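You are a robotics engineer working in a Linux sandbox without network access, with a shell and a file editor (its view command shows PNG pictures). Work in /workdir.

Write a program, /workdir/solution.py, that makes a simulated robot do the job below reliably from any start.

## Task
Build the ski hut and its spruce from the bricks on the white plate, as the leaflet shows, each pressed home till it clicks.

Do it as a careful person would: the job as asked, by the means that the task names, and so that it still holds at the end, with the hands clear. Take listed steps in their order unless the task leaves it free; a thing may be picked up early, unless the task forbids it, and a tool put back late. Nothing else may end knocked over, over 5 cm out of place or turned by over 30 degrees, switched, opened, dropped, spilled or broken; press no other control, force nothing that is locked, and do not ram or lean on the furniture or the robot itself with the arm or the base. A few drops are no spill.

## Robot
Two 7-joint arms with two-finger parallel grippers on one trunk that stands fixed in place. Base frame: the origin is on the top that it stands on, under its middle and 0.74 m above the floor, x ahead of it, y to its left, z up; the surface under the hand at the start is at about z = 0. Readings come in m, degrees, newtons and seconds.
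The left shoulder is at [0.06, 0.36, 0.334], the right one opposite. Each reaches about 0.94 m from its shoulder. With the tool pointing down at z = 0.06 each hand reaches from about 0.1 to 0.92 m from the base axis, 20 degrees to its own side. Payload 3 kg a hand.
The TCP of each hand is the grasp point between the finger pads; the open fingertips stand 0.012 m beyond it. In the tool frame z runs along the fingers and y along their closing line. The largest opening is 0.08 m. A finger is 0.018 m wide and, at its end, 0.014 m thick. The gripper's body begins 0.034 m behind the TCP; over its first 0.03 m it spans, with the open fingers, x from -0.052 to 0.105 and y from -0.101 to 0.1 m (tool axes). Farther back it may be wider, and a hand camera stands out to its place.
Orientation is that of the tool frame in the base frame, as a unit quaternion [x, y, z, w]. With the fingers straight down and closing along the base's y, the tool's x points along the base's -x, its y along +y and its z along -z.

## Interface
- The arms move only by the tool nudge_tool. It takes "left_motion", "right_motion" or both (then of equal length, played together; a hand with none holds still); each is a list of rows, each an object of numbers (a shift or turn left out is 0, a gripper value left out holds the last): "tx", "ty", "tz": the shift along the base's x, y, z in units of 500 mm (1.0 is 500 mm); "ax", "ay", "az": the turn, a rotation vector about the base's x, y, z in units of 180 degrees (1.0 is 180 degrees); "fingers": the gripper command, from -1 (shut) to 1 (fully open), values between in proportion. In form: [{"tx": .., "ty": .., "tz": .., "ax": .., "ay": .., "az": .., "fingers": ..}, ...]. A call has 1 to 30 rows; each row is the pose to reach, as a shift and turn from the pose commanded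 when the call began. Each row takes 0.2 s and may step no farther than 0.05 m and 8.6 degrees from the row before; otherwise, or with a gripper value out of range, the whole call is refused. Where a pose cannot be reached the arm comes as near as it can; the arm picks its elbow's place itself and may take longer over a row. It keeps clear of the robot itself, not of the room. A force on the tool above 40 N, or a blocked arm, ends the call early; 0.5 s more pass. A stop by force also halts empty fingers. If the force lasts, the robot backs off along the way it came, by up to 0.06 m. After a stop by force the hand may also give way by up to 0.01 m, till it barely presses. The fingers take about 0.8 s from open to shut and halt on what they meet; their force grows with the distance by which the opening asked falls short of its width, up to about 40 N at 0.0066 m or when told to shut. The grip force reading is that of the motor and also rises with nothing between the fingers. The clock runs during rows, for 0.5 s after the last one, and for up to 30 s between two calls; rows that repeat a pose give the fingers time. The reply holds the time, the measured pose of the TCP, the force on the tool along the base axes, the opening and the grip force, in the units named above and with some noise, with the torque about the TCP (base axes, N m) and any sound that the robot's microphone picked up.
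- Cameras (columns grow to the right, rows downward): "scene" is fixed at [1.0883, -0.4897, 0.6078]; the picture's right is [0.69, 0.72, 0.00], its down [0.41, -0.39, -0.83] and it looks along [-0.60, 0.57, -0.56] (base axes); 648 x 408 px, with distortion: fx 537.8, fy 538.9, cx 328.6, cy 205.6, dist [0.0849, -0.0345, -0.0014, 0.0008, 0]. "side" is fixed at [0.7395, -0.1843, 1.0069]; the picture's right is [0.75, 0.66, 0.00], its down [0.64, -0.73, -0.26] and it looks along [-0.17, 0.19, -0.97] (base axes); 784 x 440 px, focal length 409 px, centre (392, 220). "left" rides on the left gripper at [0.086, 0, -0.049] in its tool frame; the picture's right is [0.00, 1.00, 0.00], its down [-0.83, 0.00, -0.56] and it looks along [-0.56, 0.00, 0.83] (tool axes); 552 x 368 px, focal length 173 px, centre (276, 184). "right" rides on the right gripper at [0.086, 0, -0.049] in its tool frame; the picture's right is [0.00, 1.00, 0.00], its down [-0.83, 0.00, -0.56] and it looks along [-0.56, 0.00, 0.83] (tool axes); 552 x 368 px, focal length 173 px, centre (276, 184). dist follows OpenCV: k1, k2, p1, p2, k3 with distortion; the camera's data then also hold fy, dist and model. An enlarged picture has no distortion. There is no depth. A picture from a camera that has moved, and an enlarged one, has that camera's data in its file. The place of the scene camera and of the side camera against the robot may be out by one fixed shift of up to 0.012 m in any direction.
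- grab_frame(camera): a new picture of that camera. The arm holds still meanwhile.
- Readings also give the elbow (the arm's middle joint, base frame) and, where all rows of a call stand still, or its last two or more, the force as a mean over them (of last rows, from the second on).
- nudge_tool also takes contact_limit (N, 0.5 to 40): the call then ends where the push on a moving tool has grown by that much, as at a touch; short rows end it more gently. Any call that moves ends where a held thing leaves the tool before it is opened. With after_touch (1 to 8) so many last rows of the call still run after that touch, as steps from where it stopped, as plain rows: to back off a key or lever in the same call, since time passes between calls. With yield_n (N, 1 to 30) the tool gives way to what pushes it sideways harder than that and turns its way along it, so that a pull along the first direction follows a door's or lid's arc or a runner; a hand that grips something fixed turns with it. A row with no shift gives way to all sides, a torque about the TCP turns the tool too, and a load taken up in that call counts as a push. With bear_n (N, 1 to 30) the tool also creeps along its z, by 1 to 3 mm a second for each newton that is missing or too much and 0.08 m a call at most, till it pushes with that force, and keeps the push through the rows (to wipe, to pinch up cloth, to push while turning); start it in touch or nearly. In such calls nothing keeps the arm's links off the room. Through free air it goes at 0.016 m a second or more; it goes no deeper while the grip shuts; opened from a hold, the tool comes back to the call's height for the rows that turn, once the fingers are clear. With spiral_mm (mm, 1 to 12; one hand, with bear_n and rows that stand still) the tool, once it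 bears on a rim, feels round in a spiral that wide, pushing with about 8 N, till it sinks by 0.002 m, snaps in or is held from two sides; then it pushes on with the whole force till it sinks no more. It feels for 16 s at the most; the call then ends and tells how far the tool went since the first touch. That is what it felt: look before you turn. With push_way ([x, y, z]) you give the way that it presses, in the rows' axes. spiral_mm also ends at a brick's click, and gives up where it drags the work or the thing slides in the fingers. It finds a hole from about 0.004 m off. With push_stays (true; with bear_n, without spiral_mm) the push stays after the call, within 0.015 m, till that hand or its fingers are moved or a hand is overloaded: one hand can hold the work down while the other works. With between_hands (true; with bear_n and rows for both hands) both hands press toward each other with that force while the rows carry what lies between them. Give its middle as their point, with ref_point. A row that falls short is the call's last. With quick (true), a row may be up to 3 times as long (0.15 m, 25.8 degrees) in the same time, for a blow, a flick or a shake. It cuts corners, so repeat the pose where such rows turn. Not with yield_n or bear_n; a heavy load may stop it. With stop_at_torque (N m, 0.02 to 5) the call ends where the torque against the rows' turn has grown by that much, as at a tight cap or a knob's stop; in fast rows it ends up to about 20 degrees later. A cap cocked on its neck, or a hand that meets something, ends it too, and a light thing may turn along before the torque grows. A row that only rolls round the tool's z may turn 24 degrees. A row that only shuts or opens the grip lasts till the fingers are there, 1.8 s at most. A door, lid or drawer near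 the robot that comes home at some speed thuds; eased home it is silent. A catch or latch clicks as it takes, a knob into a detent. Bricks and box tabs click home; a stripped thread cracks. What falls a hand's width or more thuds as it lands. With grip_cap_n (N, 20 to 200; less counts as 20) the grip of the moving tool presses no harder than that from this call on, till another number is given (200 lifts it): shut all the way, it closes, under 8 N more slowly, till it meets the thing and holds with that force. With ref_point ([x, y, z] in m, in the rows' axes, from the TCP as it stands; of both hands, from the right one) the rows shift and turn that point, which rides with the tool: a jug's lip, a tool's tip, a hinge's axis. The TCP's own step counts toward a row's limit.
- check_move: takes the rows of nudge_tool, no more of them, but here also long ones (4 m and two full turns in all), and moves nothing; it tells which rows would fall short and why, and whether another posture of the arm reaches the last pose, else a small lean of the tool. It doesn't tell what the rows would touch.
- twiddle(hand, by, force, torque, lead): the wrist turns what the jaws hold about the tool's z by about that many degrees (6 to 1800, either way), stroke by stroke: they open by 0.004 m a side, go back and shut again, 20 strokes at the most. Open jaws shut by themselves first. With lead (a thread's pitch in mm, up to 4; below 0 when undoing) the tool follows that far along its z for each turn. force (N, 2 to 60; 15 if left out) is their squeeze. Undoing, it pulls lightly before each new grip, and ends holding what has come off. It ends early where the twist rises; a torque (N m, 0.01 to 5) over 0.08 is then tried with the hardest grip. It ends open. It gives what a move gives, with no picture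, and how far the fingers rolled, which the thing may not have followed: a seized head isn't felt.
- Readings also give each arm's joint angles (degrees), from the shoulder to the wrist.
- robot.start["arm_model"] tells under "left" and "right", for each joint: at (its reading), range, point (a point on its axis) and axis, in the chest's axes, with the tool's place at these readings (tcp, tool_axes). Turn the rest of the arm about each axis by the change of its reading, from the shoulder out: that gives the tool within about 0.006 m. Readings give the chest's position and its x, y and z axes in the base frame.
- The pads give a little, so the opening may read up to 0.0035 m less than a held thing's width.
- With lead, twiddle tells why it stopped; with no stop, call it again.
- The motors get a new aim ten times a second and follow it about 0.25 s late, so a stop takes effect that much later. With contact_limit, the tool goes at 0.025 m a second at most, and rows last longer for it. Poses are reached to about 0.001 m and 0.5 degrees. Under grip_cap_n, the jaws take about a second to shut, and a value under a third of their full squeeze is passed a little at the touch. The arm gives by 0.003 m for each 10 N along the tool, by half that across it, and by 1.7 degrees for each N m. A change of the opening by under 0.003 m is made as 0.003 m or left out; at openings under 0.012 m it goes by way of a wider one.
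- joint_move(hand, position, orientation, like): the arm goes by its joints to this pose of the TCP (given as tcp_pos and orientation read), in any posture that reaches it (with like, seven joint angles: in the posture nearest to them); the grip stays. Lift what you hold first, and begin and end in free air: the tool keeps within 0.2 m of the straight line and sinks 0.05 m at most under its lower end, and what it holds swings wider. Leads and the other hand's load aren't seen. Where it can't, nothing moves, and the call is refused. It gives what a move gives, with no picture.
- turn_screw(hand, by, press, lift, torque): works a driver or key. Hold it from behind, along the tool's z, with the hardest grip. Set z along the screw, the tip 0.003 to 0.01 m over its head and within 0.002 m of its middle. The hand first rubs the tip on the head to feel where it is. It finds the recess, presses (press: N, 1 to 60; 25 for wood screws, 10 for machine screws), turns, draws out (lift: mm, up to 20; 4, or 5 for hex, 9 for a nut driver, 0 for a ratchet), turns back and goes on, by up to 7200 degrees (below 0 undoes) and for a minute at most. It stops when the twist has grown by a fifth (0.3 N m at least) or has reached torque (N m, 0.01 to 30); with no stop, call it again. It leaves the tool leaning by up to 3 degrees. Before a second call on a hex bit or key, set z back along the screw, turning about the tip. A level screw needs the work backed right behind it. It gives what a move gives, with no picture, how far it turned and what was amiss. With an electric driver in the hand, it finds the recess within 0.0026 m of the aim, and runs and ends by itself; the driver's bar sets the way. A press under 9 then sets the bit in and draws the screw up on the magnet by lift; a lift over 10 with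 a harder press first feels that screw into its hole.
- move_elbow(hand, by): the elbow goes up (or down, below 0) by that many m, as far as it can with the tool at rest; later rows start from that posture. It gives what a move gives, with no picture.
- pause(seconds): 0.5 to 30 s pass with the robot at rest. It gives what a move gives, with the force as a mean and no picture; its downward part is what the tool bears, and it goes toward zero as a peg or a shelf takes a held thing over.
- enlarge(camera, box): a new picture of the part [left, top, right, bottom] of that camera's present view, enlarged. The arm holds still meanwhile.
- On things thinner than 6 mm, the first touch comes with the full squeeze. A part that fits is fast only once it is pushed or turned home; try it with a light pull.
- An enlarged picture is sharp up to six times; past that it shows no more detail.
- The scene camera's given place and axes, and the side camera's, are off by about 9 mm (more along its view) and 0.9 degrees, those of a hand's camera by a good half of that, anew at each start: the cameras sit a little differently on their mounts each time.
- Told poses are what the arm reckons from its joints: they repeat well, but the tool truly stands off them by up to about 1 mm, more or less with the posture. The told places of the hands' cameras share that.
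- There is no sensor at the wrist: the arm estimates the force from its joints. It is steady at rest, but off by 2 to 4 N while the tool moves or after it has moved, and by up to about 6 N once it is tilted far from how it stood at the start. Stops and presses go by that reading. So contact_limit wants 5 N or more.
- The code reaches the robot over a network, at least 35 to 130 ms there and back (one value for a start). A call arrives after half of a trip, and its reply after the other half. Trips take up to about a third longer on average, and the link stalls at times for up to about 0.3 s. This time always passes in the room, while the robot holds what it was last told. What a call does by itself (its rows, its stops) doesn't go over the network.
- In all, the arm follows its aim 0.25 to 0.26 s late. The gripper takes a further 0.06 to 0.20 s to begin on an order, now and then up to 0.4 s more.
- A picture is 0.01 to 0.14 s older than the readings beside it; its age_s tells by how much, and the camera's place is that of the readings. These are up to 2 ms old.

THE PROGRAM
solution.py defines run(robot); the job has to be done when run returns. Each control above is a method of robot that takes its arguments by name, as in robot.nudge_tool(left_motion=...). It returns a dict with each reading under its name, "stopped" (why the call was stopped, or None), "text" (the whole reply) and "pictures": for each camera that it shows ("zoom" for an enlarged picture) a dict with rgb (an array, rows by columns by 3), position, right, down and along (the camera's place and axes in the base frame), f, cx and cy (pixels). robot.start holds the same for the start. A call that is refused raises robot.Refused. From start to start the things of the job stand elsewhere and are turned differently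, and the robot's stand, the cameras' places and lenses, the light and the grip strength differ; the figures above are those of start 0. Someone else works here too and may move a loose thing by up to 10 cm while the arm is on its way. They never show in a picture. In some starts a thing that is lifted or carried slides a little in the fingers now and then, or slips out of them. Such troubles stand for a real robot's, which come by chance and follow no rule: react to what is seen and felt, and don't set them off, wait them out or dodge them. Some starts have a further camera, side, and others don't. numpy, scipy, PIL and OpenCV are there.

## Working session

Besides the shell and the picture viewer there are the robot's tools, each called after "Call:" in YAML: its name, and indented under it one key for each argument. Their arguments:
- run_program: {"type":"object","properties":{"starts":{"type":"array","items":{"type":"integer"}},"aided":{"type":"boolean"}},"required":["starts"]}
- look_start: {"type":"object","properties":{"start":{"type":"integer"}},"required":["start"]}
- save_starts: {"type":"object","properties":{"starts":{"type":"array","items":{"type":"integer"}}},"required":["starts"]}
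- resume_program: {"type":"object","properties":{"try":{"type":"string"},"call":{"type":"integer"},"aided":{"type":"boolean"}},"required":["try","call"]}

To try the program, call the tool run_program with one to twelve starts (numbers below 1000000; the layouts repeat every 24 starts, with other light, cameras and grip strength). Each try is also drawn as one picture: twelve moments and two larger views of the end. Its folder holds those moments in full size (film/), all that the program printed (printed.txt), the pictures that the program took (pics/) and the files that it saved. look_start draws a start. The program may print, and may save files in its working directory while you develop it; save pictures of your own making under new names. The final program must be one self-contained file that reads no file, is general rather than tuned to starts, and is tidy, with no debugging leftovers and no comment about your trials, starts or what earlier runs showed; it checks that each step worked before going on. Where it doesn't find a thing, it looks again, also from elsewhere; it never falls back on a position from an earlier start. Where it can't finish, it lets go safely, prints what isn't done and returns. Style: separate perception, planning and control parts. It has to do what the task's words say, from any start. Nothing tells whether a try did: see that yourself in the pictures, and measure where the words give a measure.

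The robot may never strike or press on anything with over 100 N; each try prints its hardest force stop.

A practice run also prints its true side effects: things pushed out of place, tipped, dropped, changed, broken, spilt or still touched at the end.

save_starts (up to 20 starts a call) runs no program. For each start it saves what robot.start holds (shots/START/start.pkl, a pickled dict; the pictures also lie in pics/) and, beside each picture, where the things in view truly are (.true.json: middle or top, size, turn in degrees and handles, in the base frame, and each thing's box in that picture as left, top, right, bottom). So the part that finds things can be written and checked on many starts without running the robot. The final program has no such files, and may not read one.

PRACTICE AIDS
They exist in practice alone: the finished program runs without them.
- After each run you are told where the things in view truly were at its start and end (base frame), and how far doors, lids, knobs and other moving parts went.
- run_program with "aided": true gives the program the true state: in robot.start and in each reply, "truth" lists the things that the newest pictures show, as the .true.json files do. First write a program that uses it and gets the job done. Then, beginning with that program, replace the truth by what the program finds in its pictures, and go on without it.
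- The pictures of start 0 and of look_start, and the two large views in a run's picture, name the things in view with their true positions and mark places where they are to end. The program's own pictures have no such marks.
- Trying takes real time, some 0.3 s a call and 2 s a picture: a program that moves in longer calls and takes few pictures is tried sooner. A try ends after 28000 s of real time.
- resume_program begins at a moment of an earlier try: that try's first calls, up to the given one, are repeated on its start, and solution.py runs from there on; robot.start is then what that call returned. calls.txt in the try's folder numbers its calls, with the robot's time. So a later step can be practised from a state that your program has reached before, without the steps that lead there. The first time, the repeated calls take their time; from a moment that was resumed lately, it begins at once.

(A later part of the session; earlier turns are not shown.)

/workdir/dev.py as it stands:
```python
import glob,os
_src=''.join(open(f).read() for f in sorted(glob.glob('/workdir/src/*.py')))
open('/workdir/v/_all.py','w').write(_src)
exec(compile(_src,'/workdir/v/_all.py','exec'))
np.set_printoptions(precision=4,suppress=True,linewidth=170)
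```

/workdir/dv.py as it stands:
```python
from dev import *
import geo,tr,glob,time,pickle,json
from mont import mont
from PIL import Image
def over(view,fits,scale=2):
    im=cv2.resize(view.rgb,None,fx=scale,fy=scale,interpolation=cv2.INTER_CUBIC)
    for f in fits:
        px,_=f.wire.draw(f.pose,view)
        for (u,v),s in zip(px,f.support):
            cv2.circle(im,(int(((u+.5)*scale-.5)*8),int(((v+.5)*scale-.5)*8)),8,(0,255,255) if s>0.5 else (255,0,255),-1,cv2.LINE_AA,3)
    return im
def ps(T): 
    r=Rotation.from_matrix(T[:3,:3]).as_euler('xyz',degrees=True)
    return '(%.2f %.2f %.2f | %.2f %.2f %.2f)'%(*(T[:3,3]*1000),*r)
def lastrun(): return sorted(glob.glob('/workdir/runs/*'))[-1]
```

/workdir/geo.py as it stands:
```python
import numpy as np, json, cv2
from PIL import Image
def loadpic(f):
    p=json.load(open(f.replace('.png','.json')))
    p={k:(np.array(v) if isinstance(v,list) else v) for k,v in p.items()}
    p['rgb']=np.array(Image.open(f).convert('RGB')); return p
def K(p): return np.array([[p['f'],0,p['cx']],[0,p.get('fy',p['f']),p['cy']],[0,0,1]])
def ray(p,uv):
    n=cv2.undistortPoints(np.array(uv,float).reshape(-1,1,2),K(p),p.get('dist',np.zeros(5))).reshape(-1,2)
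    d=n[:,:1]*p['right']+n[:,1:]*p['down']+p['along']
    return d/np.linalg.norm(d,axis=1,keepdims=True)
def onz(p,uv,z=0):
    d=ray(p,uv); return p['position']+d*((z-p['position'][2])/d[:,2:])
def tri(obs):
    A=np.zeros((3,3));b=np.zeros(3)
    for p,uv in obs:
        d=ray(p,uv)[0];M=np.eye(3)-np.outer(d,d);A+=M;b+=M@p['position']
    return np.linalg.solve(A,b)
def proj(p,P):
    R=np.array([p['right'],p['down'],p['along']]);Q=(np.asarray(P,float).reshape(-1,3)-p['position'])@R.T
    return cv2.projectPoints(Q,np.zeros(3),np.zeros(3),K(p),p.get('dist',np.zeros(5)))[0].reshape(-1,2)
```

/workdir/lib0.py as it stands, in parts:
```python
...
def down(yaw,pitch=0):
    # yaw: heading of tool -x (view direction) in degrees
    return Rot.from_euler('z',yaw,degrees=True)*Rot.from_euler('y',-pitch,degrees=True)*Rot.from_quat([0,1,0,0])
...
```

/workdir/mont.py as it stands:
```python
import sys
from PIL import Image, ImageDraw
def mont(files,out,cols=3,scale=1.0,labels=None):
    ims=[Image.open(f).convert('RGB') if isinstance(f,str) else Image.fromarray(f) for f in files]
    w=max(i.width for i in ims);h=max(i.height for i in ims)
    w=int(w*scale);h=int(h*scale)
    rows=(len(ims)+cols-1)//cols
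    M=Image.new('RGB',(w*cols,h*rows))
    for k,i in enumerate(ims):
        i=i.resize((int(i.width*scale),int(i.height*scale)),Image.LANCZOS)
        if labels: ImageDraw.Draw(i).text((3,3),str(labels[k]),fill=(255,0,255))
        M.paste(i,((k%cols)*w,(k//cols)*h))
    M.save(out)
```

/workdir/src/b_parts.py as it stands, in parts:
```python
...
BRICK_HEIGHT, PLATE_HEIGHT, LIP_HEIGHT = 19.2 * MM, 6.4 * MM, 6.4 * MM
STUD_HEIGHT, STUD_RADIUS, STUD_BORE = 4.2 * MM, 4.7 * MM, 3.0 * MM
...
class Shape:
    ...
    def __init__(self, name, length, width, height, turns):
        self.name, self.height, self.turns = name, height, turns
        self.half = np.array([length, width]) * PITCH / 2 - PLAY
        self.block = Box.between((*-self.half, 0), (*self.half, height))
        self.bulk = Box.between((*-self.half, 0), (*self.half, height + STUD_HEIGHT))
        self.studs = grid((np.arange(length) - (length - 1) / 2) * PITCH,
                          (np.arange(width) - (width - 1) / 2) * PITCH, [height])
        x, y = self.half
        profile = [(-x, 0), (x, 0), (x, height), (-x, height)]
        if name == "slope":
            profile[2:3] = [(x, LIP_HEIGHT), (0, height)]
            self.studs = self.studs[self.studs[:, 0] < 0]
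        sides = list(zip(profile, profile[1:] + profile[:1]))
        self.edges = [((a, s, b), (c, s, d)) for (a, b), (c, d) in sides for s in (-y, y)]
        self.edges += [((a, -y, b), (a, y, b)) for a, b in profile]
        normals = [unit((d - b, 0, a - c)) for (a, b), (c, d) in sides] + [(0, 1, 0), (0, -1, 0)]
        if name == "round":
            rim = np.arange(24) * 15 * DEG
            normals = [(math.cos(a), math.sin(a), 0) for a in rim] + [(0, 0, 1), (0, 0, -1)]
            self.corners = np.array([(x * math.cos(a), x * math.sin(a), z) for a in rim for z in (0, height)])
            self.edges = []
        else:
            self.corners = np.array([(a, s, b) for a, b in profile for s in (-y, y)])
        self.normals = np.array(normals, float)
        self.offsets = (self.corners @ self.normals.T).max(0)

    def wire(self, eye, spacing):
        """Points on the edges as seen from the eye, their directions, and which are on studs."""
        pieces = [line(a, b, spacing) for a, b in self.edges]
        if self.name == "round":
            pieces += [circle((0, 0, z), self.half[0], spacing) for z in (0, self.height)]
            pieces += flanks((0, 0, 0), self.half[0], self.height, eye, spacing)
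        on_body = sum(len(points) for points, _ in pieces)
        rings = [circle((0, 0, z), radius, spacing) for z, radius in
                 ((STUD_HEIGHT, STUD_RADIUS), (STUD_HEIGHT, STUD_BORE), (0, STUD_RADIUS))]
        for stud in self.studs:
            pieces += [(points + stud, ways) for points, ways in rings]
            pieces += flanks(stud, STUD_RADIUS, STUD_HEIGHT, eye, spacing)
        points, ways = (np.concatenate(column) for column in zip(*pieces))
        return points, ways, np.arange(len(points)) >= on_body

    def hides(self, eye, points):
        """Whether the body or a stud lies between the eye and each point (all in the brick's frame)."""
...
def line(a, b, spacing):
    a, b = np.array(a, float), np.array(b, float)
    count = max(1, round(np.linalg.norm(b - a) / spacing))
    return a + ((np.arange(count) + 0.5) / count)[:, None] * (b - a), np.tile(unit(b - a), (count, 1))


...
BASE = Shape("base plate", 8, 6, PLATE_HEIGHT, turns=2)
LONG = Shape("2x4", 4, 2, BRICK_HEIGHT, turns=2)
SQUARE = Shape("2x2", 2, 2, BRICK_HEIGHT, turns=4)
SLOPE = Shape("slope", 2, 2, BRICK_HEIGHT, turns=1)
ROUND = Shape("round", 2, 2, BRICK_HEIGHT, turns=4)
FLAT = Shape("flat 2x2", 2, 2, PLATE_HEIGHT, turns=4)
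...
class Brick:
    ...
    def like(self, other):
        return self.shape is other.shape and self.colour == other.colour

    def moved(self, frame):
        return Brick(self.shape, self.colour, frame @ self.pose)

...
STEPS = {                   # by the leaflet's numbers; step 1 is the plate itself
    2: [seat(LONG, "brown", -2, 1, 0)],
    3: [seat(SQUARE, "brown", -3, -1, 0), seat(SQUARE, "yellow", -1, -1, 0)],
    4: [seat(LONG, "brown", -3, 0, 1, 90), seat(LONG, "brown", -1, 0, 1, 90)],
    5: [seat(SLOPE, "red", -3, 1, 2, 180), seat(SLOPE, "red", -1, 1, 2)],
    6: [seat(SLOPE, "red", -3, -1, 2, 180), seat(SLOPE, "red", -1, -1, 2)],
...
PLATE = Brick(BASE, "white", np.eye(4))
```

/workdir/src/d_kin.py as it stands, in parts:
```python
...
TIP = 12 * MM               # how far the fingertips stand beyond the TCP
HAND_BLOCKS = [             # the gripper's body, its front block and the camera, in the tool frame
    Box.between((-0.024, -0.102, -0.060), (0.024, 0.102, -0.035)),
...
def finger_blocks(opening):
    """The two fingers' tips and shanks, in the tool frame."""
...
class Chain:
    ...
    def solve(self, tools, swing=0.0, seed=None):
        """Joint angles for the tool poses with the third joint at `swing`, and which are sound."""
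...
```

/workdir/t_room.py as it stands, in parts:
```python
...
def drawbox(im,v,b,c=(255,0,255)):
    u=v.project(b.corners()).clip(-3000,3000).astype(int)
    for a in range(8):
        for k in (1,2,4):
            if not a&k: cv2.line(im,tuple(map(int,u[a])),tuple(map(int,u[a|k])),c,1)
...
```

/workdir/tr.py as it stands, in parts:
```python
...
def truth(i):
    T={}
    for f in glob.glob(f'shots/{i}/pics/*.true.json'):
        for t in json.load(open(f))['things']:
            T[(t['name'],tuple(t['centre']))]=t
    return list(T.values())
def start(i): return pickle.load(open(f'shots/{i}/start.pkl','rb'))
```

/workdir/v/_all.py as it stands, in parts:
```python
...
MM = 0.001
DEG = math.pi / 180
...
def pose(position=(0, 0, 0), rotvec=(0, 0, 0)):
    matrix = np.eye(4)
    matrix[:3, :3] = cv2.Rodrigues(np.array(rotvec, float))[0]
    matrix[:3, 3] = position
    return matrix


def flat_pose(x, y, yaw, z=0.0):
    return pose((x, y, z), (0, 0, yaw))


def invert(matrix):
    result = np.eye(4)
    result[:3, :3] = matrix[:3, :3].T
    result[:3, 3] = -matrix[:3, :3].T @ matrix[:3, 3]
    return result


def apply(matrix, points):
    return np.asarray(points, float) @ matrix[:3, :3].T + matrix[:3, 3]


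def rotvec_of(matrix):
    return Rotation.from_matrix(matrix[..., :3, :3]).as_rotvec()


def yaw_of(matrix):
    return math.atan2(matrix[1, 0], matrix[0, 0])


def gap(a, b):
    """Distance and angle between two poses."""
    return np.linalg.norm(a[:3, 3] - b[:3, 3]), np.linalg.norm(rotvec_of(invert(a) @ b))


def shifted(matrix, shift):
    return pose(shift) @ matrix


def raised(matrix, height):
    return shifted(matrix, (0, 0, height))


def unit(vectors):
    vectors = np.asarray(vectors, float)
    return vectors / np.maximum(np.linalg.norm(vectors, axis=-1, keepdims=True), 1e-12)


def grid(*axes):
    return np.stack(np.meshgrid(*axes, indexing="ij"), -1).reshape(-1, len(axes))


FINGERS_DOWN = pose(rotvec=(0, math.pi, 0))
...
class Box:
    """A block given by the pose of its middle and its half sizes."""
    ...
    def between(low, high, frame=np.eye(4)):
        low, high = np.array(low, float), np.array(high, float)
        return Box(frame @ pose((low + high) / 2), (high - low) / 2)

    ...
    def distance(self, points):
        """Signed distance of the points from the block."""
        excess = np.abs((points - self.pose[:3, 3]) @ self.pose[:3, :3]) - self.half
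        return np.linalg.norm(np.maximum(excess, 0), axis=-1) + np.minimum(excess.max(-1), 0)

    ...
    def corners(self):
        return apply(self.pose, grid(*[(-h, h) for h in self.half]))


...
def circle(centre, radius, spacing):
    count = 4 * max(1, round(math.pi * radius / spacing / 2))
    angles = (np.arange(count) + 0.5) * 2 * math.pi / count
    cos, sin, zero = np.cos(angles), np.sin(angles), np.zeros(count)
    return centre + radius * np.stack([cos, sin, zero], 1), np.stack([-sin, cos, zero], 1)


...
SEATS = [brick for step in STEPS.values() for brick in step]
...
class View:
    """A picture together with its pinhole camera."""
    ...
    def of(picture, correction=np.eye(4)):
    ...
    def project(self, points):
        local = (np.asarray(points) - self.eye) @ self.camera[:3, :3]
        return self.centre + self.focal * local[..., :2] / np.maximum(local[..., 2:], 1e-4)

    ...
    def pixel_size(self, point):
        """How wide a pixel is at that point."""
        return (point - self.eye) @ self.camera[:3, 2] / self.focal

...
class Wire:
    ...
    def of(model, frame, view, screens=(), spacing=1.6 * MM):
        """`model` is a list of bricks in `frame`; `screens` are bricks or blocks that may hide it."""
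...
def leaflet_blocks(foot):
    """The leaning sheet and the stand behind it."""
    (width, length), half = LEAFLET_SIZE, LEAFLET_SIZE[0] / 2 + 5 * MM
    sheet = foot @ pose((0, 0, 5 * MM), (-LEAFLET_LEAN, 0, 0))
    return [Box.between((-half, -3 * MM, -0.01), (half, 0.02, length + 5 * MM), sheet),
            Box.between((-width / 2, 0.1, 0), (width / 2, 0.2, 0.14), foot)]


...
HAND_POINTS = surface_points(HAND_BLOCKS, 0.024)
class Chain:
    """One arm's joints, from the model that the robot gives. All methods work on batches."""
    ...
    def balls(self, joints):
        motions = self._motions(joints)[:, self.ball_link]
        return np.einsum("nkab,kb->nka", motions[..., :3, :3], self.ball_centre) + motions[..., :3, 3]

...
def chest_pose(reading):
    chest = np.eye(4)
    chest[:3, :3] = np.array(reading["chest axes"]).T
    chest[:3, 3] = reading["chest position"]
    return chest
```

View /workdir/v/a.png

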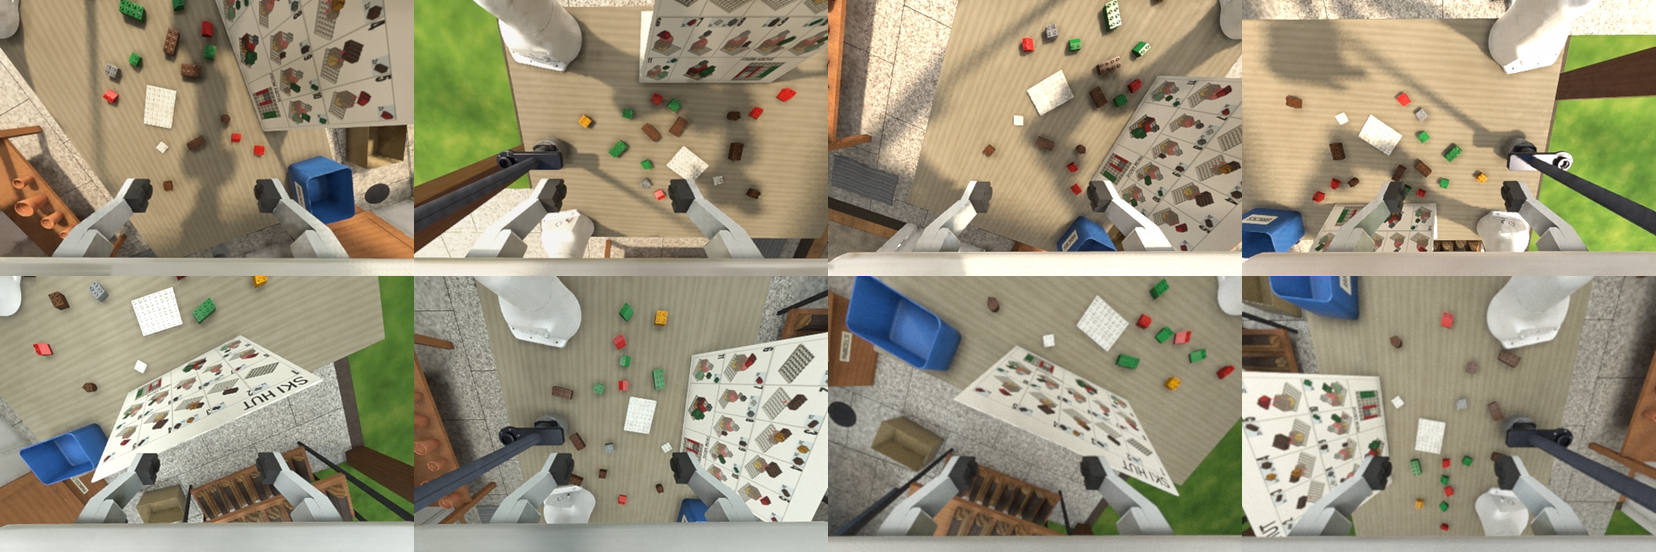

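View /workdir/v/b.png

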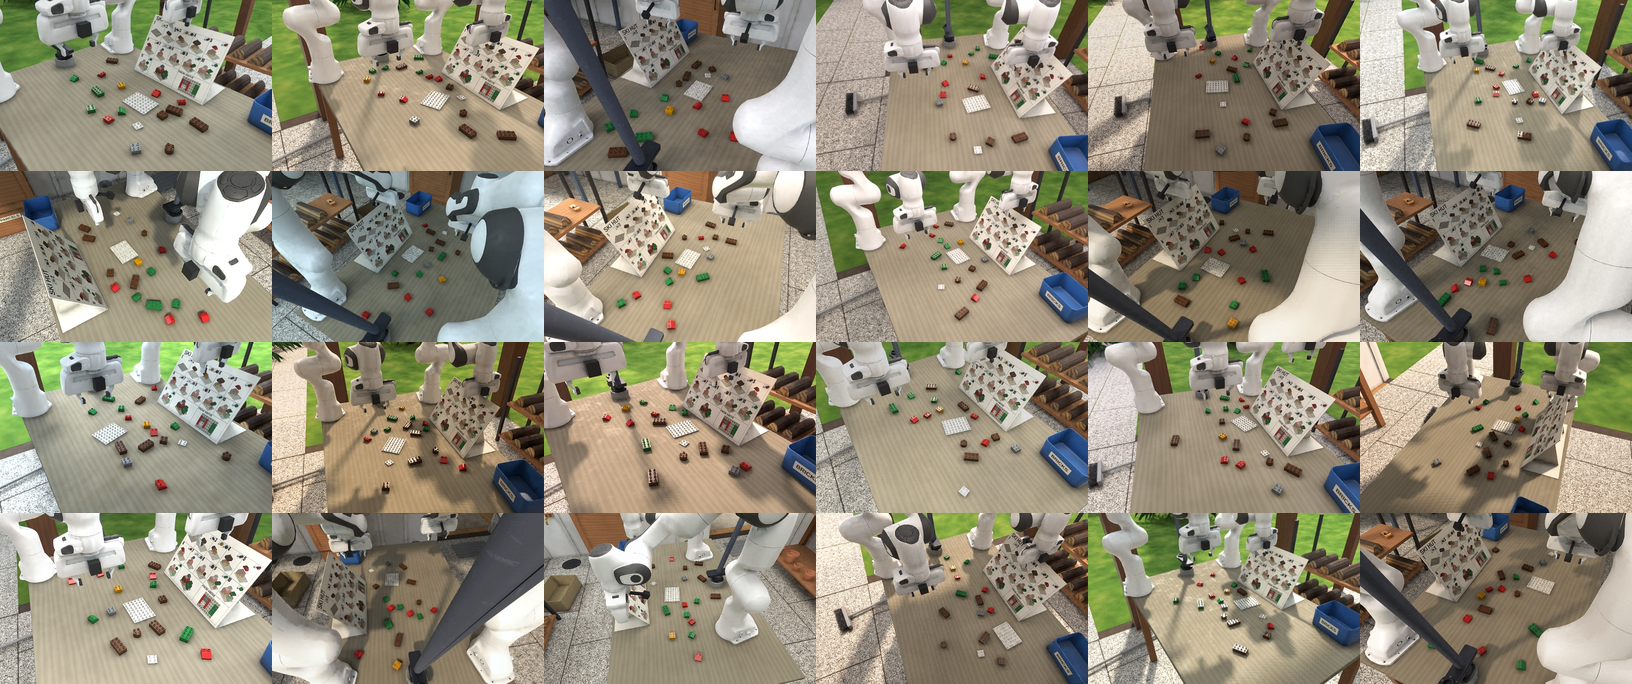

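```bash
cd /workdir && cat > t_ov.py <<'EOF'
from dv import *
from t_room import drawbox
def fixtures():
    b=[Box.between((-0.06,-0.045,0),(0.025,0.045,0.06)),Box.between((-0.045,-0.025,0),(0.005,0.025,1.0)),Box.between((-0.13,-0.03,0),(0.0,0.03,0.08))]
    for y in (0.36,-0.36):
        b+=[Box.between((0.06-0.155,y-0.095,0),(0.06+0.072,y+0.095,0.05)),Box.between((0.06-0.13,y-0.075,0),(0.06+0.065,y+0.075,0.145)),Box.between((0.06-0.058,y-0.058,0),(0.06+0.058,y+0.058,0.33))]
    return b
ims=[]
for i in (2,9,20,16):
    s=tr.start(i);v=View.of(s['pictures']['scene']);im=v.rgb.copy()
    for b in fixtures(): drawbox(im,v,b)
    for h in ('left','right'):
        c=Chain(s['arm_model'][h],chest_pose(s));q=np.radians(s[h+'_joint angles'])
        for p,r in zip(c.balls(q)[0],c.ball_radius):
            if v.pixel_size(p)>0:
                cv2.circle(im,tuple(map(int,v.project(p))),int(r/v.pixel_size(p)),(255,255,0),1)
    ims.append(im)
d=pickle.load(open('runs/008_start13/survey.pkl','rb'))
for k in (1,3):
    v=View.of(d['views'][k][1]);im=v.rgb.copy()
    for b in fixtures():
        b=Box.between(b.corners().min(0),np.minimum(b.corners().max(0),[9,9,0.3]));drawbox(im,v,b)
    ims.append(im)
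mont(ims,'v/a.png',3,0.9)
print(len(HAND_POINTS))
EOF
python t_ov.py
```

```text
278
```

View /workdir/v/a.png

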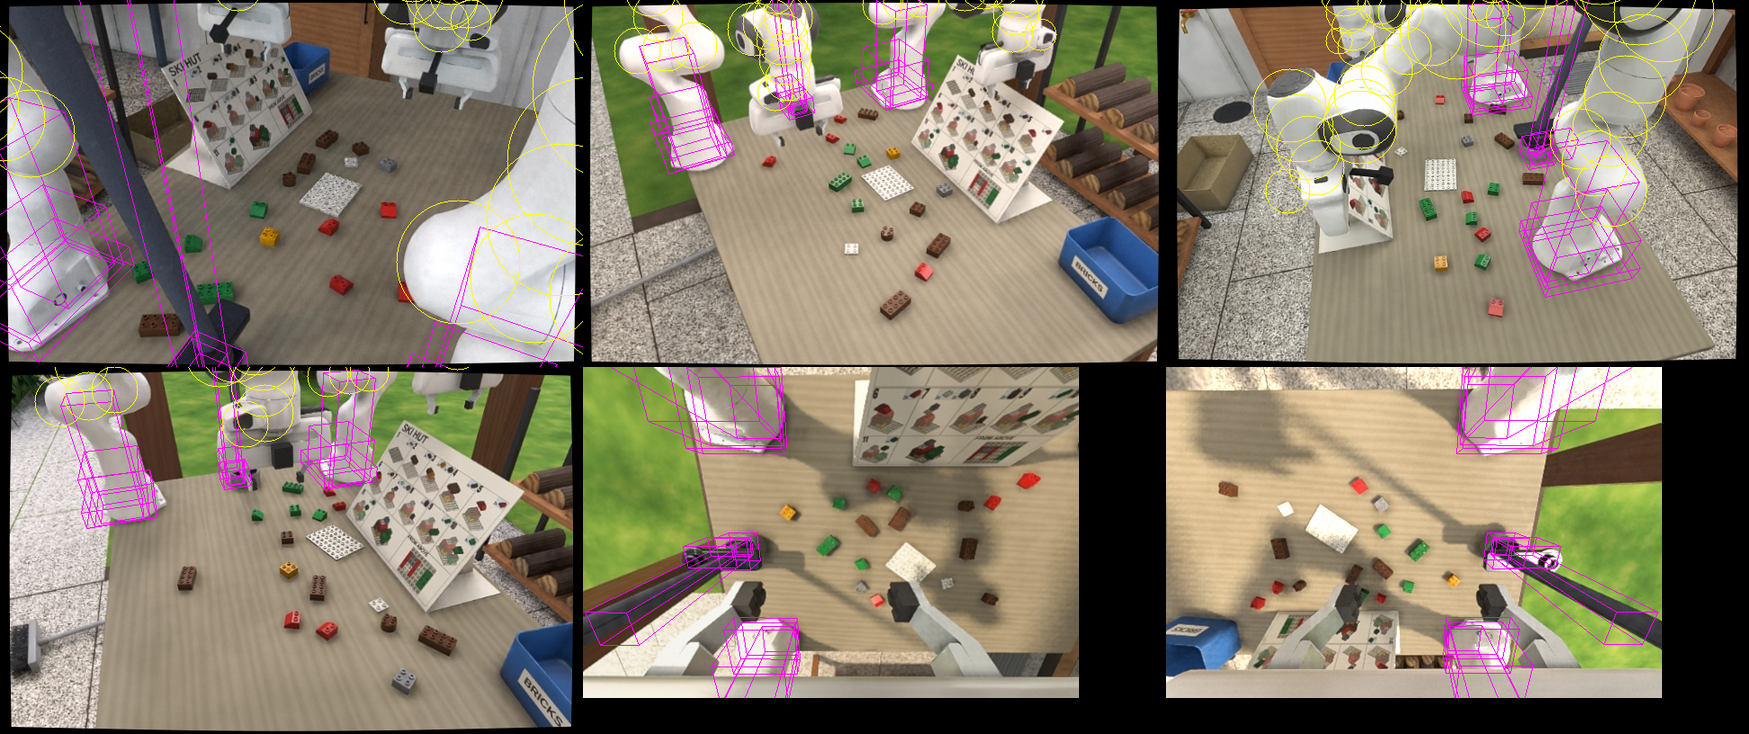

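```bash
cd /workdir && python - <<'EOF'
import re
s=open('src/b_parts.py').read()
s=s.replace('''        self.offsets = (self.corners @ self.normals.T).max(0)

''','''        self.offsets = (self.corners @ self.normals.T).max(0)
        self.crown = self._crown()

    def _crown(self):
        """Points all over the upper side, studs included: what a hand from above would meet."""
        points = grid(*[np.linspace(-h, h, 2 * round(h / (6 * MM)) + 1) for h in self.half], [self.height])
        if self.name == "slope":
            points[:, 2] -= np.maximum(points[:, 0], 0) / self.half[0] * (self.height - LIP_HEIGHT)
        if self.name == "round":
            points[:, :2] /= np.maximum(1, np.linalg.norm(points[:, :2], axis=1, keepdims=True) / self.half[0])
        rim = np.array([(1, 0, 0), (0, 1, 0), (-1, 0, 0), (0, -1, 0)]) * STUD_RADIUS + (0, 0, STUD_HEIGHT)
        return np.concatenate([points, (self.studs[:, None] + rim).reshape(-1, 3)])

    def alike(self, frame):
        """The poses in which a brick of this shape looks as it does in `frame`."""
        return [frame @ flat_pose(0, 0, 2 * math.pi * k / self.turns) for k in range(self.turns)]

''')
open('src/b_parts.py','w').write(s)
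EOF
cat > src/e_plan.py <<'EOF'
# ======================================================================================
# Planning: clearance and paths
# ======================================================================================

ROW_SHIFT, ROW_TURN = 0.04, 8 * DEG         # the longest step of one row
TRAVEL_HEIGHTS = (0.07, 0.11, 0.16, 0.24, 0.34)


def fixtures(chains):
    """The camera mast and the feet of the arms."""
    blocks = [Box.between((-0.13, -0.042, 0), (0.022, 0.042, 0.08)),
              Box.between((-0.11, -0.025, 0), (0.0, 0.025, 1.2))]
    for chain in chains:
        foot = flat_pose(*chain.shoulder[:2], 0)
        blocks += [Box.between((-0.155, -0.095, 0), (0.0, 0.095, 0.05), foot),
                   Box.between((-0.13, -0.07, 0), (0.068, 0.07, 0.145), foot),
                   Box.between((-0.058, -0.058, 0), (0.058, 0.058, 0.28), foot)]
    return blocks


class Surroundings:
    """What one arm has to keep clear of: the table, big blocks, the other arm and bricks."""

    def __init__(self, chain, blocks, other_arm, bricks):
        self.chain, self.blocks, self.other_arm = chain, blocks, other_arm
        self.crowns = np.concatenate([np.zeros((0, 3))] + [apply(b.pose, b.shape.crown) for b in bricks])

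    def room(self, tools, joints, opening, load=None, spare=0.0):
        """The least room that is left beyond the safety margins, at any of these poses.

        `load` is the held brick in the tool frame; `spare` widens all the margins.
        """
        chain, fingers = self.chain, finger_blocks(opening) + ([load.bulk] if load else [])
        tips = np.concatenate([block.corners() for block in fingers])
        body, tips = (np.einsum("nab,kb->nka", tools[:, :3, :3], p) + tools[:, None, :3, 3]
                      for p in (HAND_POINTS, tips))
        hand, balls = np.concatenate([body, tips], 1), chain.balls(joints)
        moving, own = chain.ball_link >= 2, chain.ball_link <= 1
        rooms = [body[..., 2].min() - 6 * MM]
        for block in self.blocks:
            if block.distance(tools[:, :3, 3]).min() < 0.2:
                rooms.append(block.distance(hand).min() - 12 * MM)
            rooms.append((block.distance(balls[:, moving]) - chain.ball_radius[moving]).min() - 5 * MM)
        rooms.append((apart(hand[:, ::3], balls[:, own]) - chain.ball_radius[own]).min() - 15 * MM)
        centres, radii = self.other_arm
        rooms.append((apart(hand[:, ::3], centres[None]) - radii).min() - 25 * MM)
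        rooms.append((apart(balls, centres[None]) - radii - chain.ball_radius[:, None]).min() - 15 * MM)
        for tool, low_body, low_tip in zip(tools, body[..., 2].min(1), tips[..., 2].min(1)):
            away = np.linalg.norm(self.crowns[:, :2] - tool[:2, 3], axis=1)
            for blocks, low, span, margin in ((HAND_BLOCKS, low_body, 0.17, 5 * MM), (fingers, low_tip, 0.09, 0.6 * MM)):
                points = self.crowns[(away < span) & (self.crowns[:, 2] > low - 0.02)]
                if len(points):
                    points = apply(invert(tool), points)
                    rooms += [block.distance(points).min() - margin for block in blocks]
        return min(rooms) - spare

    def allows(self, tools, opening, load=None, spare=0.0):
        """Whether the arm can follow these poses, one after the other, and keep clear."""
        joints, sound = self.chain.solve(tools)
        smooth = len(tools) < 2 or np.abs(np.diff(joints, axis=0)).max() < 30 * DEG
        return bool(sound.all() and smooth and self.room(np.array(tools), joints, opening, load, spare) >= 0)

    def route(self, start, end, opening, load=None):
        """Legs of tool poses from `start` to `end`: up, across as low as may be, and down. None if there are none."""
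        (first, last), sound = self.chain.solve([start, end])
        if not sound[1]:
            return None
        turn = self.chain.sense * ((last[0] - last[6]) - (first[0] - first[6]))
        turn += wrapped(heading_of(end) - heading_of(start) - turn)
        here, there = start[:3, 3], end[:3, 3]
        sideways = unit(np.cross((0, 0, 1), there - here + (1e-6, 0, 0)))
        lowest = min(here[2], there[2])
        detours = [(max(height, lowest), swerve) for height in (0, *TRAVEL_HEIGHTS)
                   for swerve in (0, -0.08, 0.08, -0.16, 0.16, -0.28, 0.28)]
        for height, swerve in sorted(set(detours), key=lambda d: 3 * d[0] + abs(d[1])):
            a, b = (raised(tool, max(0, height - tool[2, 3])) for tool in (start, end))
            if load:
                a, b = (raised(tool, max(0, max(here[2], there[2], height) - tool[2, 3])) for tool in (start, end))
            across = glide(a, b, turn, swerve * sideways)
            legs = [glide(start, a), across, glide(b, end)]
            if self.allows(across[:-1] or across, opening, load, spare=6 * MM) and \
                    all(self.allows(leg, opening, load) for leg in (legs[0], legs[2], across[-1:]) if leg):
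                return [leg for leg in legs if leg]
        return None


def apart(points, others):
    return np.linalg.norm(points[:, :, None] - others[:, None], axis=-1)


def wrapped(angle):
    return (angle + math.pi) % (2 * math.pi) - math.pi


def tool_pose(position, heading, tilt=0.0):
    """Fingers down, turned to `heading`; a tilt above zero swings the fingertips away from the camera's side."""
    return pose(position, (0, 0, heading)) @ pose(rotvec=(0, -tilt, 0)) @ FINGERS_DOWN


def heading_of(tool):
    return math.atan2(-tool[0, 1], tool[1, 1])


def glide(start, end, turn=None, bulge=(0, 0, 0)):
    """Poses a row apart from `start` (left out) to `end`, turning about the vertical by `turn` on a bowed line."""
    if max(gap(start, end)) < 1e-6:
        return []
    heading = heading_of(start)
    turn = wrapped(heading_of(end) - heading) if turn is None else turn
    leans = [rotvec_of(flat_pose(0, 0, -heading_of(tool)) @ tool @ invert(FINGERS_DOWN)) for tool in (start, end)]
    shift = end[:3, 3] - start[:3, 3]
    length = math.hypot(np.linalg.norm(shift), 4 * np.linalg.norm(bulge))
    count = math.ceil(max(length / ROW_SHIFT, math.hypot(turn, np.linalg.norm(leans[1] - leans[0])) / ROW_TURN))
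    return [pose(start[:3, 3] + t * shift + 4 * t * (1 - t) * np.array(bulge), (0, 0, heading + t * turn))
            @ pose(rotvec=leans[0] + t * (leans[1] - leans[0])) @ FINGERS_DOWN
            for t in np.arange(1, count + 1) / count]


# ======================================================================================
# Planning: grasps and transfers
# ======================================================================================

PICK_RISE, SEAT_RISE = 0.06, 0.032      # how far above a loose brick, and above a seat, the hand waits and looks
PICK_SLACK, RELEASE_SLACK = 0.014, 0.007    # how much wider than the brick the fingers open
SHALLOW_DEPTH = 4.5 * MM


@dataclass(eq=False)
class Grasp:
    tool: np.ndarray        # the tool's pose in the brick's frame
    width: float
    hover: float            # how far above its seat the brick must be let go; 0 if the grip can press it home
    cost: float


def grasps_of(shape):
    """Ways to hold an upright brick, the plainest first."""
    depths = [(1.2 * MM if shape is FLAT else STUD_HEIGHT + 1.8 * MM, 0.0)]
    if shape is not FLAT:
        depths.append((shape.height - SHALLOW_DEPTH, STUD_HEIGHT + SHALLOW_DEPTH + 1.0 * MM))
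    grasps = []
    for degrees in range(0, 360, 30 if shape is ROUND else 180 if shape is SLOPE else 90):
        lengthwise = degrees % 180 == 90
        width = 2 * shape.half[0 if lengthwise else 1]
        offsets = (-6 * MM,) if shape is SLOPE else (0, -0.014, 0.014) if shape is LONG and not lengthwise else (0,)
        for (low, hover), offset in itertools.product(depths, offsets):
            for tilt in (0,) if hover else np.array([0, 12, -12, 24, -22, 35]) * DEG:
                height = low + TIP * math.cos(tilt) + 0.009 * abs(math.sin(tilt))
                tool = tool_pose((offset, 0, height), degrees * DEG, tilt)
                if tilt:
                    tool = shifted(tool, -0.6 * TIP * tool[:3, 2] * (1, 1, 0))
                cost = 0.04 * abs(tilt) / DEG + 0.5 * (width > 0.05) + 0.7 * (shape is LONG and offset != 0)
                grasps.append(Grasp(tool, width, hover, cost))
    return sorted(grasps, key=lambda grasp: grasp.cost)


GRASPS = {shape: grasps_of(shape) for shape in (LONG, SQUARE, SLOPE, ROUND, FLAT)}


@dataclass
class Hold:
    """One arm with one grasp at one place."""
    side: str
    grasp: Grasp
    frame: np.ndarray       # the brick's pose there
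    cost: float

    @property
    def tool(self):
        return self.frame @ self.grasp.tool


@dataclass
class Transfer:
    brick: Brick
    take: Hold
    put: Hold
    seat: Brick = None      # None where the brick is only set down on the table


class Planner:
    """Chooses the arm, the grasp and, where one grasp can't do it, a place to set the brick down between."""

    def __init__(self, site):
        self.site = site

    def hold(self, around, side, grasp, frame, at_seat=False):
        """The hold with its cost, or None if the arm can't get there from above."""
        tool, chain = frame @ grasp.tool, around[side].chain
        if np.linalg.norm((tool[:3, 3] - 0.207 * tool[:3, 2] - chain.shoulder)[:2]) > 0.81:
            return None
        low, high = (grasp.hover, SEAT_RISE + grasp.hover) if at_seat else (0, PICK_RISE)
        tools = np.array([raised(tool, rise) for rise in (low, (low + high) / 2, high)])
        joints, sound = chain.solve(tools)
        to_limit = np.minimum(joints - chain.low, chain.high - joints).min()
        if not sound.all() or to_limit < 9 * DEG:
            return None
        room = around[side].room(tools, joints, grasp.width + (RELEASE_SLACK if at_seat else PICK_SLACK))
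        if room < (0 if at_seat else 1.5 * MM):
            return None
        strain = max(0, 1 - to_limit / (30 * DEG)) + max(0, 1 - (joints[:, 3].min() - 36 * DEG) / (25 * DEG))
        return Hold(side, grasp, frame, 0.5 * strain + 0.8 * max(0, 1 - room / (12 * MM)))

    def seat_holds(self, seat, around):
        """The ways to bring a brick to its seat: with a grip that can press it home if there is one."""
        frame, screens = self.site.plate @ seat.pose, [brick.bulk for brick in self.site.assembly()]
        for shallow in (False, True):
            holds = [self.hold(around, side, grasp, frame, at_seat=True)
                     for side in around for grasp in GRASPS[seat.shape] if bool(grasp.hover) == shallow]
            holds = [hold for hold in holds if hold]
            for hold in holds:
                eye, top = apply(hold.tool, CAMERA_PLACE), apply(frame, seat.shape.crown)
                hidden = np.any([screen.hides(eye, top + (0, 0, 8 * MM)) for screen in screens], 0).mean()
                hold.cost += hold.grasp.cost + 3 * hidden + 0.3 * (hold.side != self.site.working)
            if holds:
                return sorted(holds, key=lambda hold: hold.cost)
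        return []

    def direct(self, brick, puts, around):
        """The cheapest way to take the brick with one of the grasps that suit its goal, as (cost, take, put)."""
        best = None
        for put in puts:
            if best and put.cost > best[0]:
                break
            for frame in brick.shape.alike(brick.pose):
                take = self.hold(around, put.side, put.grasp, frame)
                if take:
                    way = np.linalg.norm(frame[:3, 3] - put.frame[:3, 3])
                    cost = put.cost + take.cost + way + 0.1 * abs(wrapped(yaw_of(frame) - yaw_of(put.frame)))
                    if not best or cost < best[0]:
                        best = cost, take, put
        return best

    def relay(self, brick, puts, around):
        """A transfer to a free spot from which one of the `puts` can take the brick on."""
        takes = [self.hold(around, side, grasp, brick.pose)
                 for side in around for grasp in GRASPS[brick.shape] if not grasp.hover]
        takes = sorted((take for take in takes if take), key=lambda take: take.cost + take.grasp.cost)[:5]
        spots = self.site.free_spots(brick)
        detour = np.linalg.norm(spots - brick.pose[:2, 3], axis=1) + 1.5 * np.linalg.norm(spots - self.site.plate[:2, 3], axis=1)
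        for spot in spots[np.argsort(detour)] if takes else ():
            for turn in np.array([0, 45, -45, 90, -90, 135, -135, 180]) * DEG:
                there = Brick(brick.shape, brick.colour, flat_pose(*spot, yaw_of(brick.pose) + turn))
                for take in takes:
                    put = self.hold(around, take.side, take.grasp, there.pose)
                    if put and put.cost < 0.4:
                        onward = self.direct(there, puts[:6], around) if puts else None
                        if not puts or onward and onward[1].cost < 0.4:
                            return Transfer(brick, take, put)
                        break
        return None

    def next_transfer(self, seats):
        """The next transfer that brings one of these seats nearer to being filled, or None."""
        site, options, relays = self.site, [], []
        for seat in seats:
            puts = self.seat_holds(seat, site.surroundings())
            for brick in (brick for brick in site.loose if puts and brick.like(seat)):
                around = site.surroundings(without=brick)
                found = self.direct(brick, puts, around)
                if found:
                    options.append((found[0], Transfer(brick, found[1], found[2], seat)))
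                relays.append((brick, puts, around))
        if options:
            return min(options, key=lambda option: option[0])[1]
        return next(filter(None, (self.relay(*relay) for relay in relays)), None)
EOF
python - <<'EOF'
s=open('/workdir/src/d_kin.py').read()
s=s.replace('''HAND_BLOCKS = [ ''','''CAMERA_PLACE = (0.086, 0.0, -0.049)
HAND_BLOCKS = [ ''')
open('/workdir/src/d_kin.py','w').write(s)
EOF
cat > src/f_site.py <<'EOF'
# ======================================================================================
# What is known about the site
# ======================================================================================

class Site:
    """The robot's picture of its table: the plate, the bricks on and off it, and what stands around."""

    def __init__(self, chains):
        self.chains = chains
        self.fixtures = fixtures(chains.values())
        self.furniture = []
        self.plate = None
        self.built = []         # the seats that are filled, in the plate's frame
        self.loose = []
        self.ground = []        # points where bricks were seen lying: the table is sound between them
        self.working = None     # the arm that is out over the table; the other one is parked

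    def rest_pose(self, side):
        shoulder = self.chains[side].shoulder
        return tool_pose((0.40, shoulder[1] + math.copysign(0.12, shoulder[1]), 0.42), 0)

    def model(self):
        """The plate with what is built on it, in the plate's frame."""
        return [PLATE, *self.built]

    def assembly(self):
        return [] if self.plate is None else [brick.moved(self.plate) for brick in self.model()]

    def surroundings(self, without=None):
        """For each arm, what it has to keep clear of while the other one is parked."""
        bricks = self.assembly() + [brick for brick in self.loose if brick is not without]
        around = {}
        for side, other in itertools.permutations(self.chains):
            chain, rest = self.chains[other], self.rest_pose(other)
            hand = apply(rest, [(0, -0.06, -0.06), (0, 0.06, -0.06), (0.07, 0, -0.06), (0, 0, -0.02)])
            balls = np.vstack([chain.balls(chain.solve(rest)[0])[0], hand]), np.append(chain.ball_radius, [0.06] * 4)
            around[side] = Surroundings(self.chains[side], self.fixtures + self.furniture, balls, bricks)
        return around

    def free_spots(self, without=None):
        """Places on the table, as (x, y), with room to set a brick down."""
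        hull = cv2.convexHull(np.float32(self.ground))
        spots = grid(*[np.arange(low, high, 0.03) for low, high in zip(hull[:, 0].min(0), hull[:, 0].max(0))], [0.01])
        spots = spots[[cv2.pointPolygonTest(hull, (float(x), float(y)), False) >= 0 for x, y, _ in spots]]
        blocks = [brick.bulk for brick in self.assembly() + self.loose if brick is not without]
        for block in blocks + self.fixtures + self.furniture:
            spots = spots[block.distance(spots) > 0.055]
        return spots[:, :2]
EOF
cat > t_plan.py <<'EOF'
from dv import *
import sys
rooms=pickle.load(open('v/rooms.pkl','rb'))
def parse(name):
    col=name.split()[0]
    sh=BASE if 'base' in name else LONG if 'four' in name else SLOPE if 'slop' in name else ROUND if 'round' in name else FLAT if 'plate' in name else SQUARE
    return sh,col
def mksite(i):
    s=tr.start(i);site=Site({h:Chain(s['arm_model'][h],chest_pose(s)) for h in ('left','right')})
    for t in tr.truth(i):
        sh,col=parse(t['name']);P=flat_pose(*t['centre'][:2],t['yaw']*DEG)
        if sh is BASE: site.plate=P
        else: site.loose.append(Brick(sh,col,P));site.ground.append(P[:2,3])
    foot,bins=rooms[i]
    if i not in (6,20): foot=flat_pose(0.518,0.233,0)
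    site.furniture=leaflet_blocks(foot)+[Box(p,h) for p,h in bins]
    return site
def sim(i,flip=0):
    site=mksite(i);site.plate=site.plate@flat_pose(0,0,flip*math.pi);pl=Planner(site);out=[];t0=time.time();site.working='right'
    at={h:site.rest_pose(h) for h in site.chains}
    for n,seats in STEPS.items():
        todo=list(seats)
        while todo:
            if not any(b.like(s) for b in site.loose for s in todo):
                sp=site.free_spots();site.loose.append(Brick(todo[0].shape,todo[0].colour,flat_pose(*sp[len(sp)//2],0)))
            T=pl.next_transfer(todo)
            if T is None:
                out.append(f'[{n}:NONE puts={[len(pl.seat_holds(s,site.surroundings())) for s in todo]}]');site.built+=todo;break
            h=T.take.side;g=T.take.grasp
            if h!=site.working: at[site.working]=site.rest_pose(site.working)
            site.working=h
            ar=site.surroundings(without=T.brick)[h]
            a=raised(T.take.tool,PICK_RISE);b=raised(T.put.tool,SEAT_RISE+g.hover if T.seat else PICK_RISE)
            r1=site.surroundings()[h].route(at[h],a,g.width+PICK_SLACK)
            r2=ar.route(raised(T.take.tool,0.035),b,g.width,Brick(T.brick.shape,'',invert(g.tool)))
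            at[h]=raised(b,0.02)
            tilt=round(math.degrees(math.acos(min(1,-g.tool[2,2]))))
            hz=max(p[2,3] for leg in r2 for p in leg) if r2 else 0
            out.append(f"{n if T.seat else 'r'}{h[0].upper()}{tilt or ''}{'s' if g.hover else ''}{'w' if g.width>.05 else ''}{'' if r1 else '!1'}{'' if r2 else '!2'}{'^%d'%(hz*100) if hz>0.15 else ''}")
            if T.seat: site.loose.remove(T.brick);site.built.append(T.seat);todo.remove(T.seat)
            else: T.brick.pose=T.put.frame
    print(i,flip,' '.join(out),round(time.time()-t0),flush=True)
if __name__=='__main__':
    for a in sys.argv[1:]:
        for f in (0,1): sim(int(a),f)
EOF
export OMP_NUM_THREADS=1; timeout 500 python t_plan.py 0 21
```

```text
0 0 2L 3L 3Ls 4Lw 4R12w 5R 5R rL22 6Rs [6:NONE puts=[4]] 7R 7L 8R12 9Rw 10L 10R12 11R 4
0 1 2L 3L 3Ls 4Lw 4R12w 5R 5R rR12 6Rs [6:NONE puts=[4]] 7R 7R 8R12 9Rw 10L 10L22 11L 4
21 0 2L 3L12 [3:NONE puts=[3]] 4L 4Lw 5L 5L 6Ls [6:NONE puts=[2]] 7L 7L22 rR 8Ls 9Lw rR 10L [10:NONE puts=[3]] 11L 7
21 1 2L 3L12 [3:NONE puts=[3]] 4L 4Lw 5L 5L 6Ls [6:NONE puts=[2]] 7L 7L22 8R12 9Lw 10R12 [10:NONE puts=[5]] 11L 4
```

```bash
cd /workdir && python - <<'EOF'
s=open('src/e_plan.py').read()
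s=s.replace("a tilt above zero swings the fingertips away from the camera's side.","a tilt above zero lifts the camera's side of the hand.").replace("pose(rotvec=(0, -tilt, 0))","pose(rotvec=(0, tilt, 0))")
open('src/e_plan.py','w').write(s)
EOF
export OMP_NUM_THREADS=1; python - <<'EOF'
from t_plan import *
site=mksite(0);pl=Planner(site);site.working='right'
site.built=SEATS[:8]
seat=SEATS[8];puts=pl.seat_holds(seat,site.surroundings())
for p in puts: print(p.side,ps(p.tool),p.cost)
for b in site.loose:
    if b.like(seat):
        ar=site.surroundings(without=b);print(ps(b.pose),[pl.hold(ar,p.side,p.grasp,b.pose) is not None for p in puts], pl.relay(b,puts,ar) is not None)
print(len(site.free_spots()))
EOF
```

```text
right (560.43 71.76 71.50 | 180.00 0.00 2.00) 0.7733333333333335
right (560.43 71.76 71.50 | -180.00 0.00 -178.00) 0.7733333333333335
left (560.43 71.76 71.50 | 180.00 0.00 2.00) 1.0733333333333335
left (560.43 71.76 71.50 | -180.00 0.00 -178.00) 1.0733333333333335
(533.00 -110.00 0.00 | 0.00 0.00 96.00) [True, False, False, True] True
(238.00 70.00 0.00 | 0.00 0.00 -172.00) [True, True, False, False] True
(545.00 149.00 0.00 | 0.00 0.00 -83.00) [False, False, False, False] True
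(658.00 184.00 0.00 | 0.00 0.00 139.00) [False, False, False, False] False
19
```

```bash
cd /workdir && python - <<'EOF'
s=open('t_plan.py').read()
s=s.replace("    return site\n","    site.ground+=[c.shoulder[:2] for c in site.chains.values()]+list(apply(foot,[(-.2,0,0),(.2,0,0)])[:,:2])\n    return site\n")
s=s.replace("out.append(f'[{n}:NONE puts={[len(pl.seat_holds(s,site.surroundings())) for s in todo]}]');site.built+=todo;break",
 "out.append(f'[{n}:NONE {[len(pl.seat_holds(s,site.surroundings())) for s in todo]} {[(int(b.pose[0,3]*1e3),int(b.pose[1,3]*1e3),round(yaw_of(b.pose)/DEG)) for b in site.loose if b.like(todo[0])]}]');site.built+=todo\n                for s in todo: site.loose.remove(next(b for b in site.loose if b.like(s))) if any(b.like(s) for b in site.loose) else 0\n                break")
s=s.replace("for f in (0,1)","for f in (0,)")
open('t_plan.py','w').write(s)
EOF
export OMP_NUM_THREADS=1; (timeout 550 python t_plan.py 0 1 2 3 4 5 6 7 8 9 10 11 > v/p1.txt 2>&1 &  timeout 550 python t_plan.py 12 13 14 15 16 17 18 19 20 21 22 23 > v/p2.txt 2>&1; wait); cat v/p1.txt v/p2.txt
```

```text
0 0 2L 3L 3Ls 4Lw 4R12w 5R 5R rL24 6Ls [6:NONE [4] [(658, 184, 139)]] 7L 7R 8R12 9Rw 10L 10R12 11R 4
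1 0 2R 3R 3Ls 4L12 [4:NONE [17] [(888, 101, 55)]] 5L 5R 6Rs 6Ls 7L 7L12 8L12 rR35 9R22w 10R 10R24 11R 4
2 0 2R 3R 3Rs 4L [4:NONE [24] [(46, 136, 118)]] 5L 5L 6Ls 6Ls 7L 7L 8L12 9R12w 10R [10:NONE [12] [(231, 199, -60)]] 11R 4
3 0 2R 3R rL12 3Ls 4L 4L12w 5L 5L 6Rs 6Rs 7R 7R35 8R12 [9:NONE [10] [(225, 274, 62)]] 10R 10L 11L 4
4 0 2R 3R rL24 3Ls 4R 4Lw 5L 5R 6Ls [6:NONE [2] [(51, -81, 16)]] 7L 7R22 8R24 9Lw [10:NONE [18, 24] [(332, 178, -40), (167, 262, -131)]] 11L 4
5 0 2R 3R 3Ls 4L 4L12w 5L 5R 6Rs [6:NONE [4] [(551, 167, -4)]] 7R [7:NONE [17] [(613, 180, -135)]] 8R12 9L24w 10R [10:NONE [17] [(213, 281, 50)]] 11L 4
6 0 2R 3R 3Rs 4Rw rL12 4Lw 5R 5L rL24 6Rs [6:NONE [2] [(515, 265, 106)]] 7L 7L 8L12 9L24w^16 10L [10:NONE [16] [(323, 466, -43)]] 11R 5
7 0 2R 3R 3Rs 4R 4Lw 5L 5L 6Ls rR35 6Rs 7R 7L24 8L12 9Lw 10L 10R 11R 4
8 0 2R 3R 3Rs 4R 4L35w 5L 5L 6Rs 6Rs 7R 7L12 8R12 9Rw 10R 10R24 11R 3
9 0 2R 3R 3Rs 4R12w 4R35w 5R 5R 6Ls [6:NONE [4] [(77, 97, 120)]] 7L 7R12 8R12 9Rw 10R 10R12 11L 5
10 0 2R 3L [3:NONE [6] [(783, 246, -154)]] 4L 4R12w 5R 5L 6Ls [6:NONE [2] [(505, 190, -170)]] 7L 7L 8L24 9Lw 10L 10R12 11R 4
11 0 2R 3R 3Rs 4R 4L24w 5L 5R 6Rs 6Rs 7R 7L [8:NONE [0] [(798, -216, 176)]] rR12 9R12w [10:NONE [0, 0] [(374, 57, -49), (329, -2, 40)]] 11R 5
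12 0 2R 3R 3Rs 4R 4Rw 5R 5L 6Rs [6:NONE [2] [(192, 303, -121)]] 7R 7R 8L12 9L12w 10L [10:NONE [16] [(560, 158, 14)]] 11L 3
13 0 2R 3R rR12 3Rs 4R 4Rw 5R 5R 6Ls rL35 6Ls 7L 7L12 8L12 9Lw 10L 10R 11L 4
14 0 2R 3L rL24 3Ls 4L 4Rw 5R 5R 6Ls 6Ls 7R 7L12 8R12 9Rw 10R 10R35 11L 4
15 0 2R 3R 3Ls 4Rw 4Rw 5R 5R 6Rs 6Ls 7R24 [7:NONE [24] [(834, 196, 85)]] 8R12 9Lw 10L [10:NONE [23] [(179, 314, 25)]] 11L 4
16 0 2R12 3R 3Rs 4R [4:NONE [5] [(807, 208, 34)]] 5R 5R rR12 6Rs [6:NONE [0] [(263, 231, 180)]] 7L12 7L35 8L24 9R24w 10R 10R [11:NONE [36] [(299, 150, 0)]] 4
17 0 2R 3R 3Rs 4R 4R12w 5R 5L 6Ls [6:NONE [2] [(408, 160, -27)]] 7L 7R 8L12 9L24w 10R [10:NONE [23] [(111, 180, 73)]] 11R 4
18 0 2R 3R 3Rs 4R rR 4Rw 5L 5L 6Ls [6:NONE [4] [(324, 162, -19)]] 7R 7R 8R12 9Lw 10L 10R 11L 4
19 0 2R 3R12 rR35 3Rs 4R12 4Rw 5R 5R 6Ls [6:NONE [4] [(149, 264, 131)]] 7L22 [7:NONE [14] [(797, 189, 117)]] 8L12 9Rw 10R 10L12 11L 4
20 0 2L35 3R rL12 3Ls 4R35 [4:NONE [16] [(55, -236, -26)]] 5R12 5L35 [6:NONE [3, 2] [(248, 279, -62), (253, -343, 74)]] 7L rL35 7L24 8L12 9L24w 10R 10R35 11R35 6
21 0 2L 3L12 rL35 3Ls 4L 4Lw 5L 5L 6Ls rL35 6Ls 7L 7L24 rR 8Ls 9Lw rR22 10L rR 10L 11L 3
22 0 2R 3R rR35 3Rs 4Rw rR12 4Rw 5R 5R 6Ls rR12 6Rs 7R 7L [8:NONE [0] [(605, -72, -128)]] 9L12w 10L rR 10R12 11R 5
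23 0 2R 3R [3:NONE [6] [(796, 233, -18)]] 4R 4Rw 5R 5R 6Rs [6:NONE [2] [(118, -12, 63)]] 7R [7:NONE [19] [(898, -108, -116)]] 8L12 9Lw 10L [10:NONE [23] [(123, -184, -72)]] 11L 3
```

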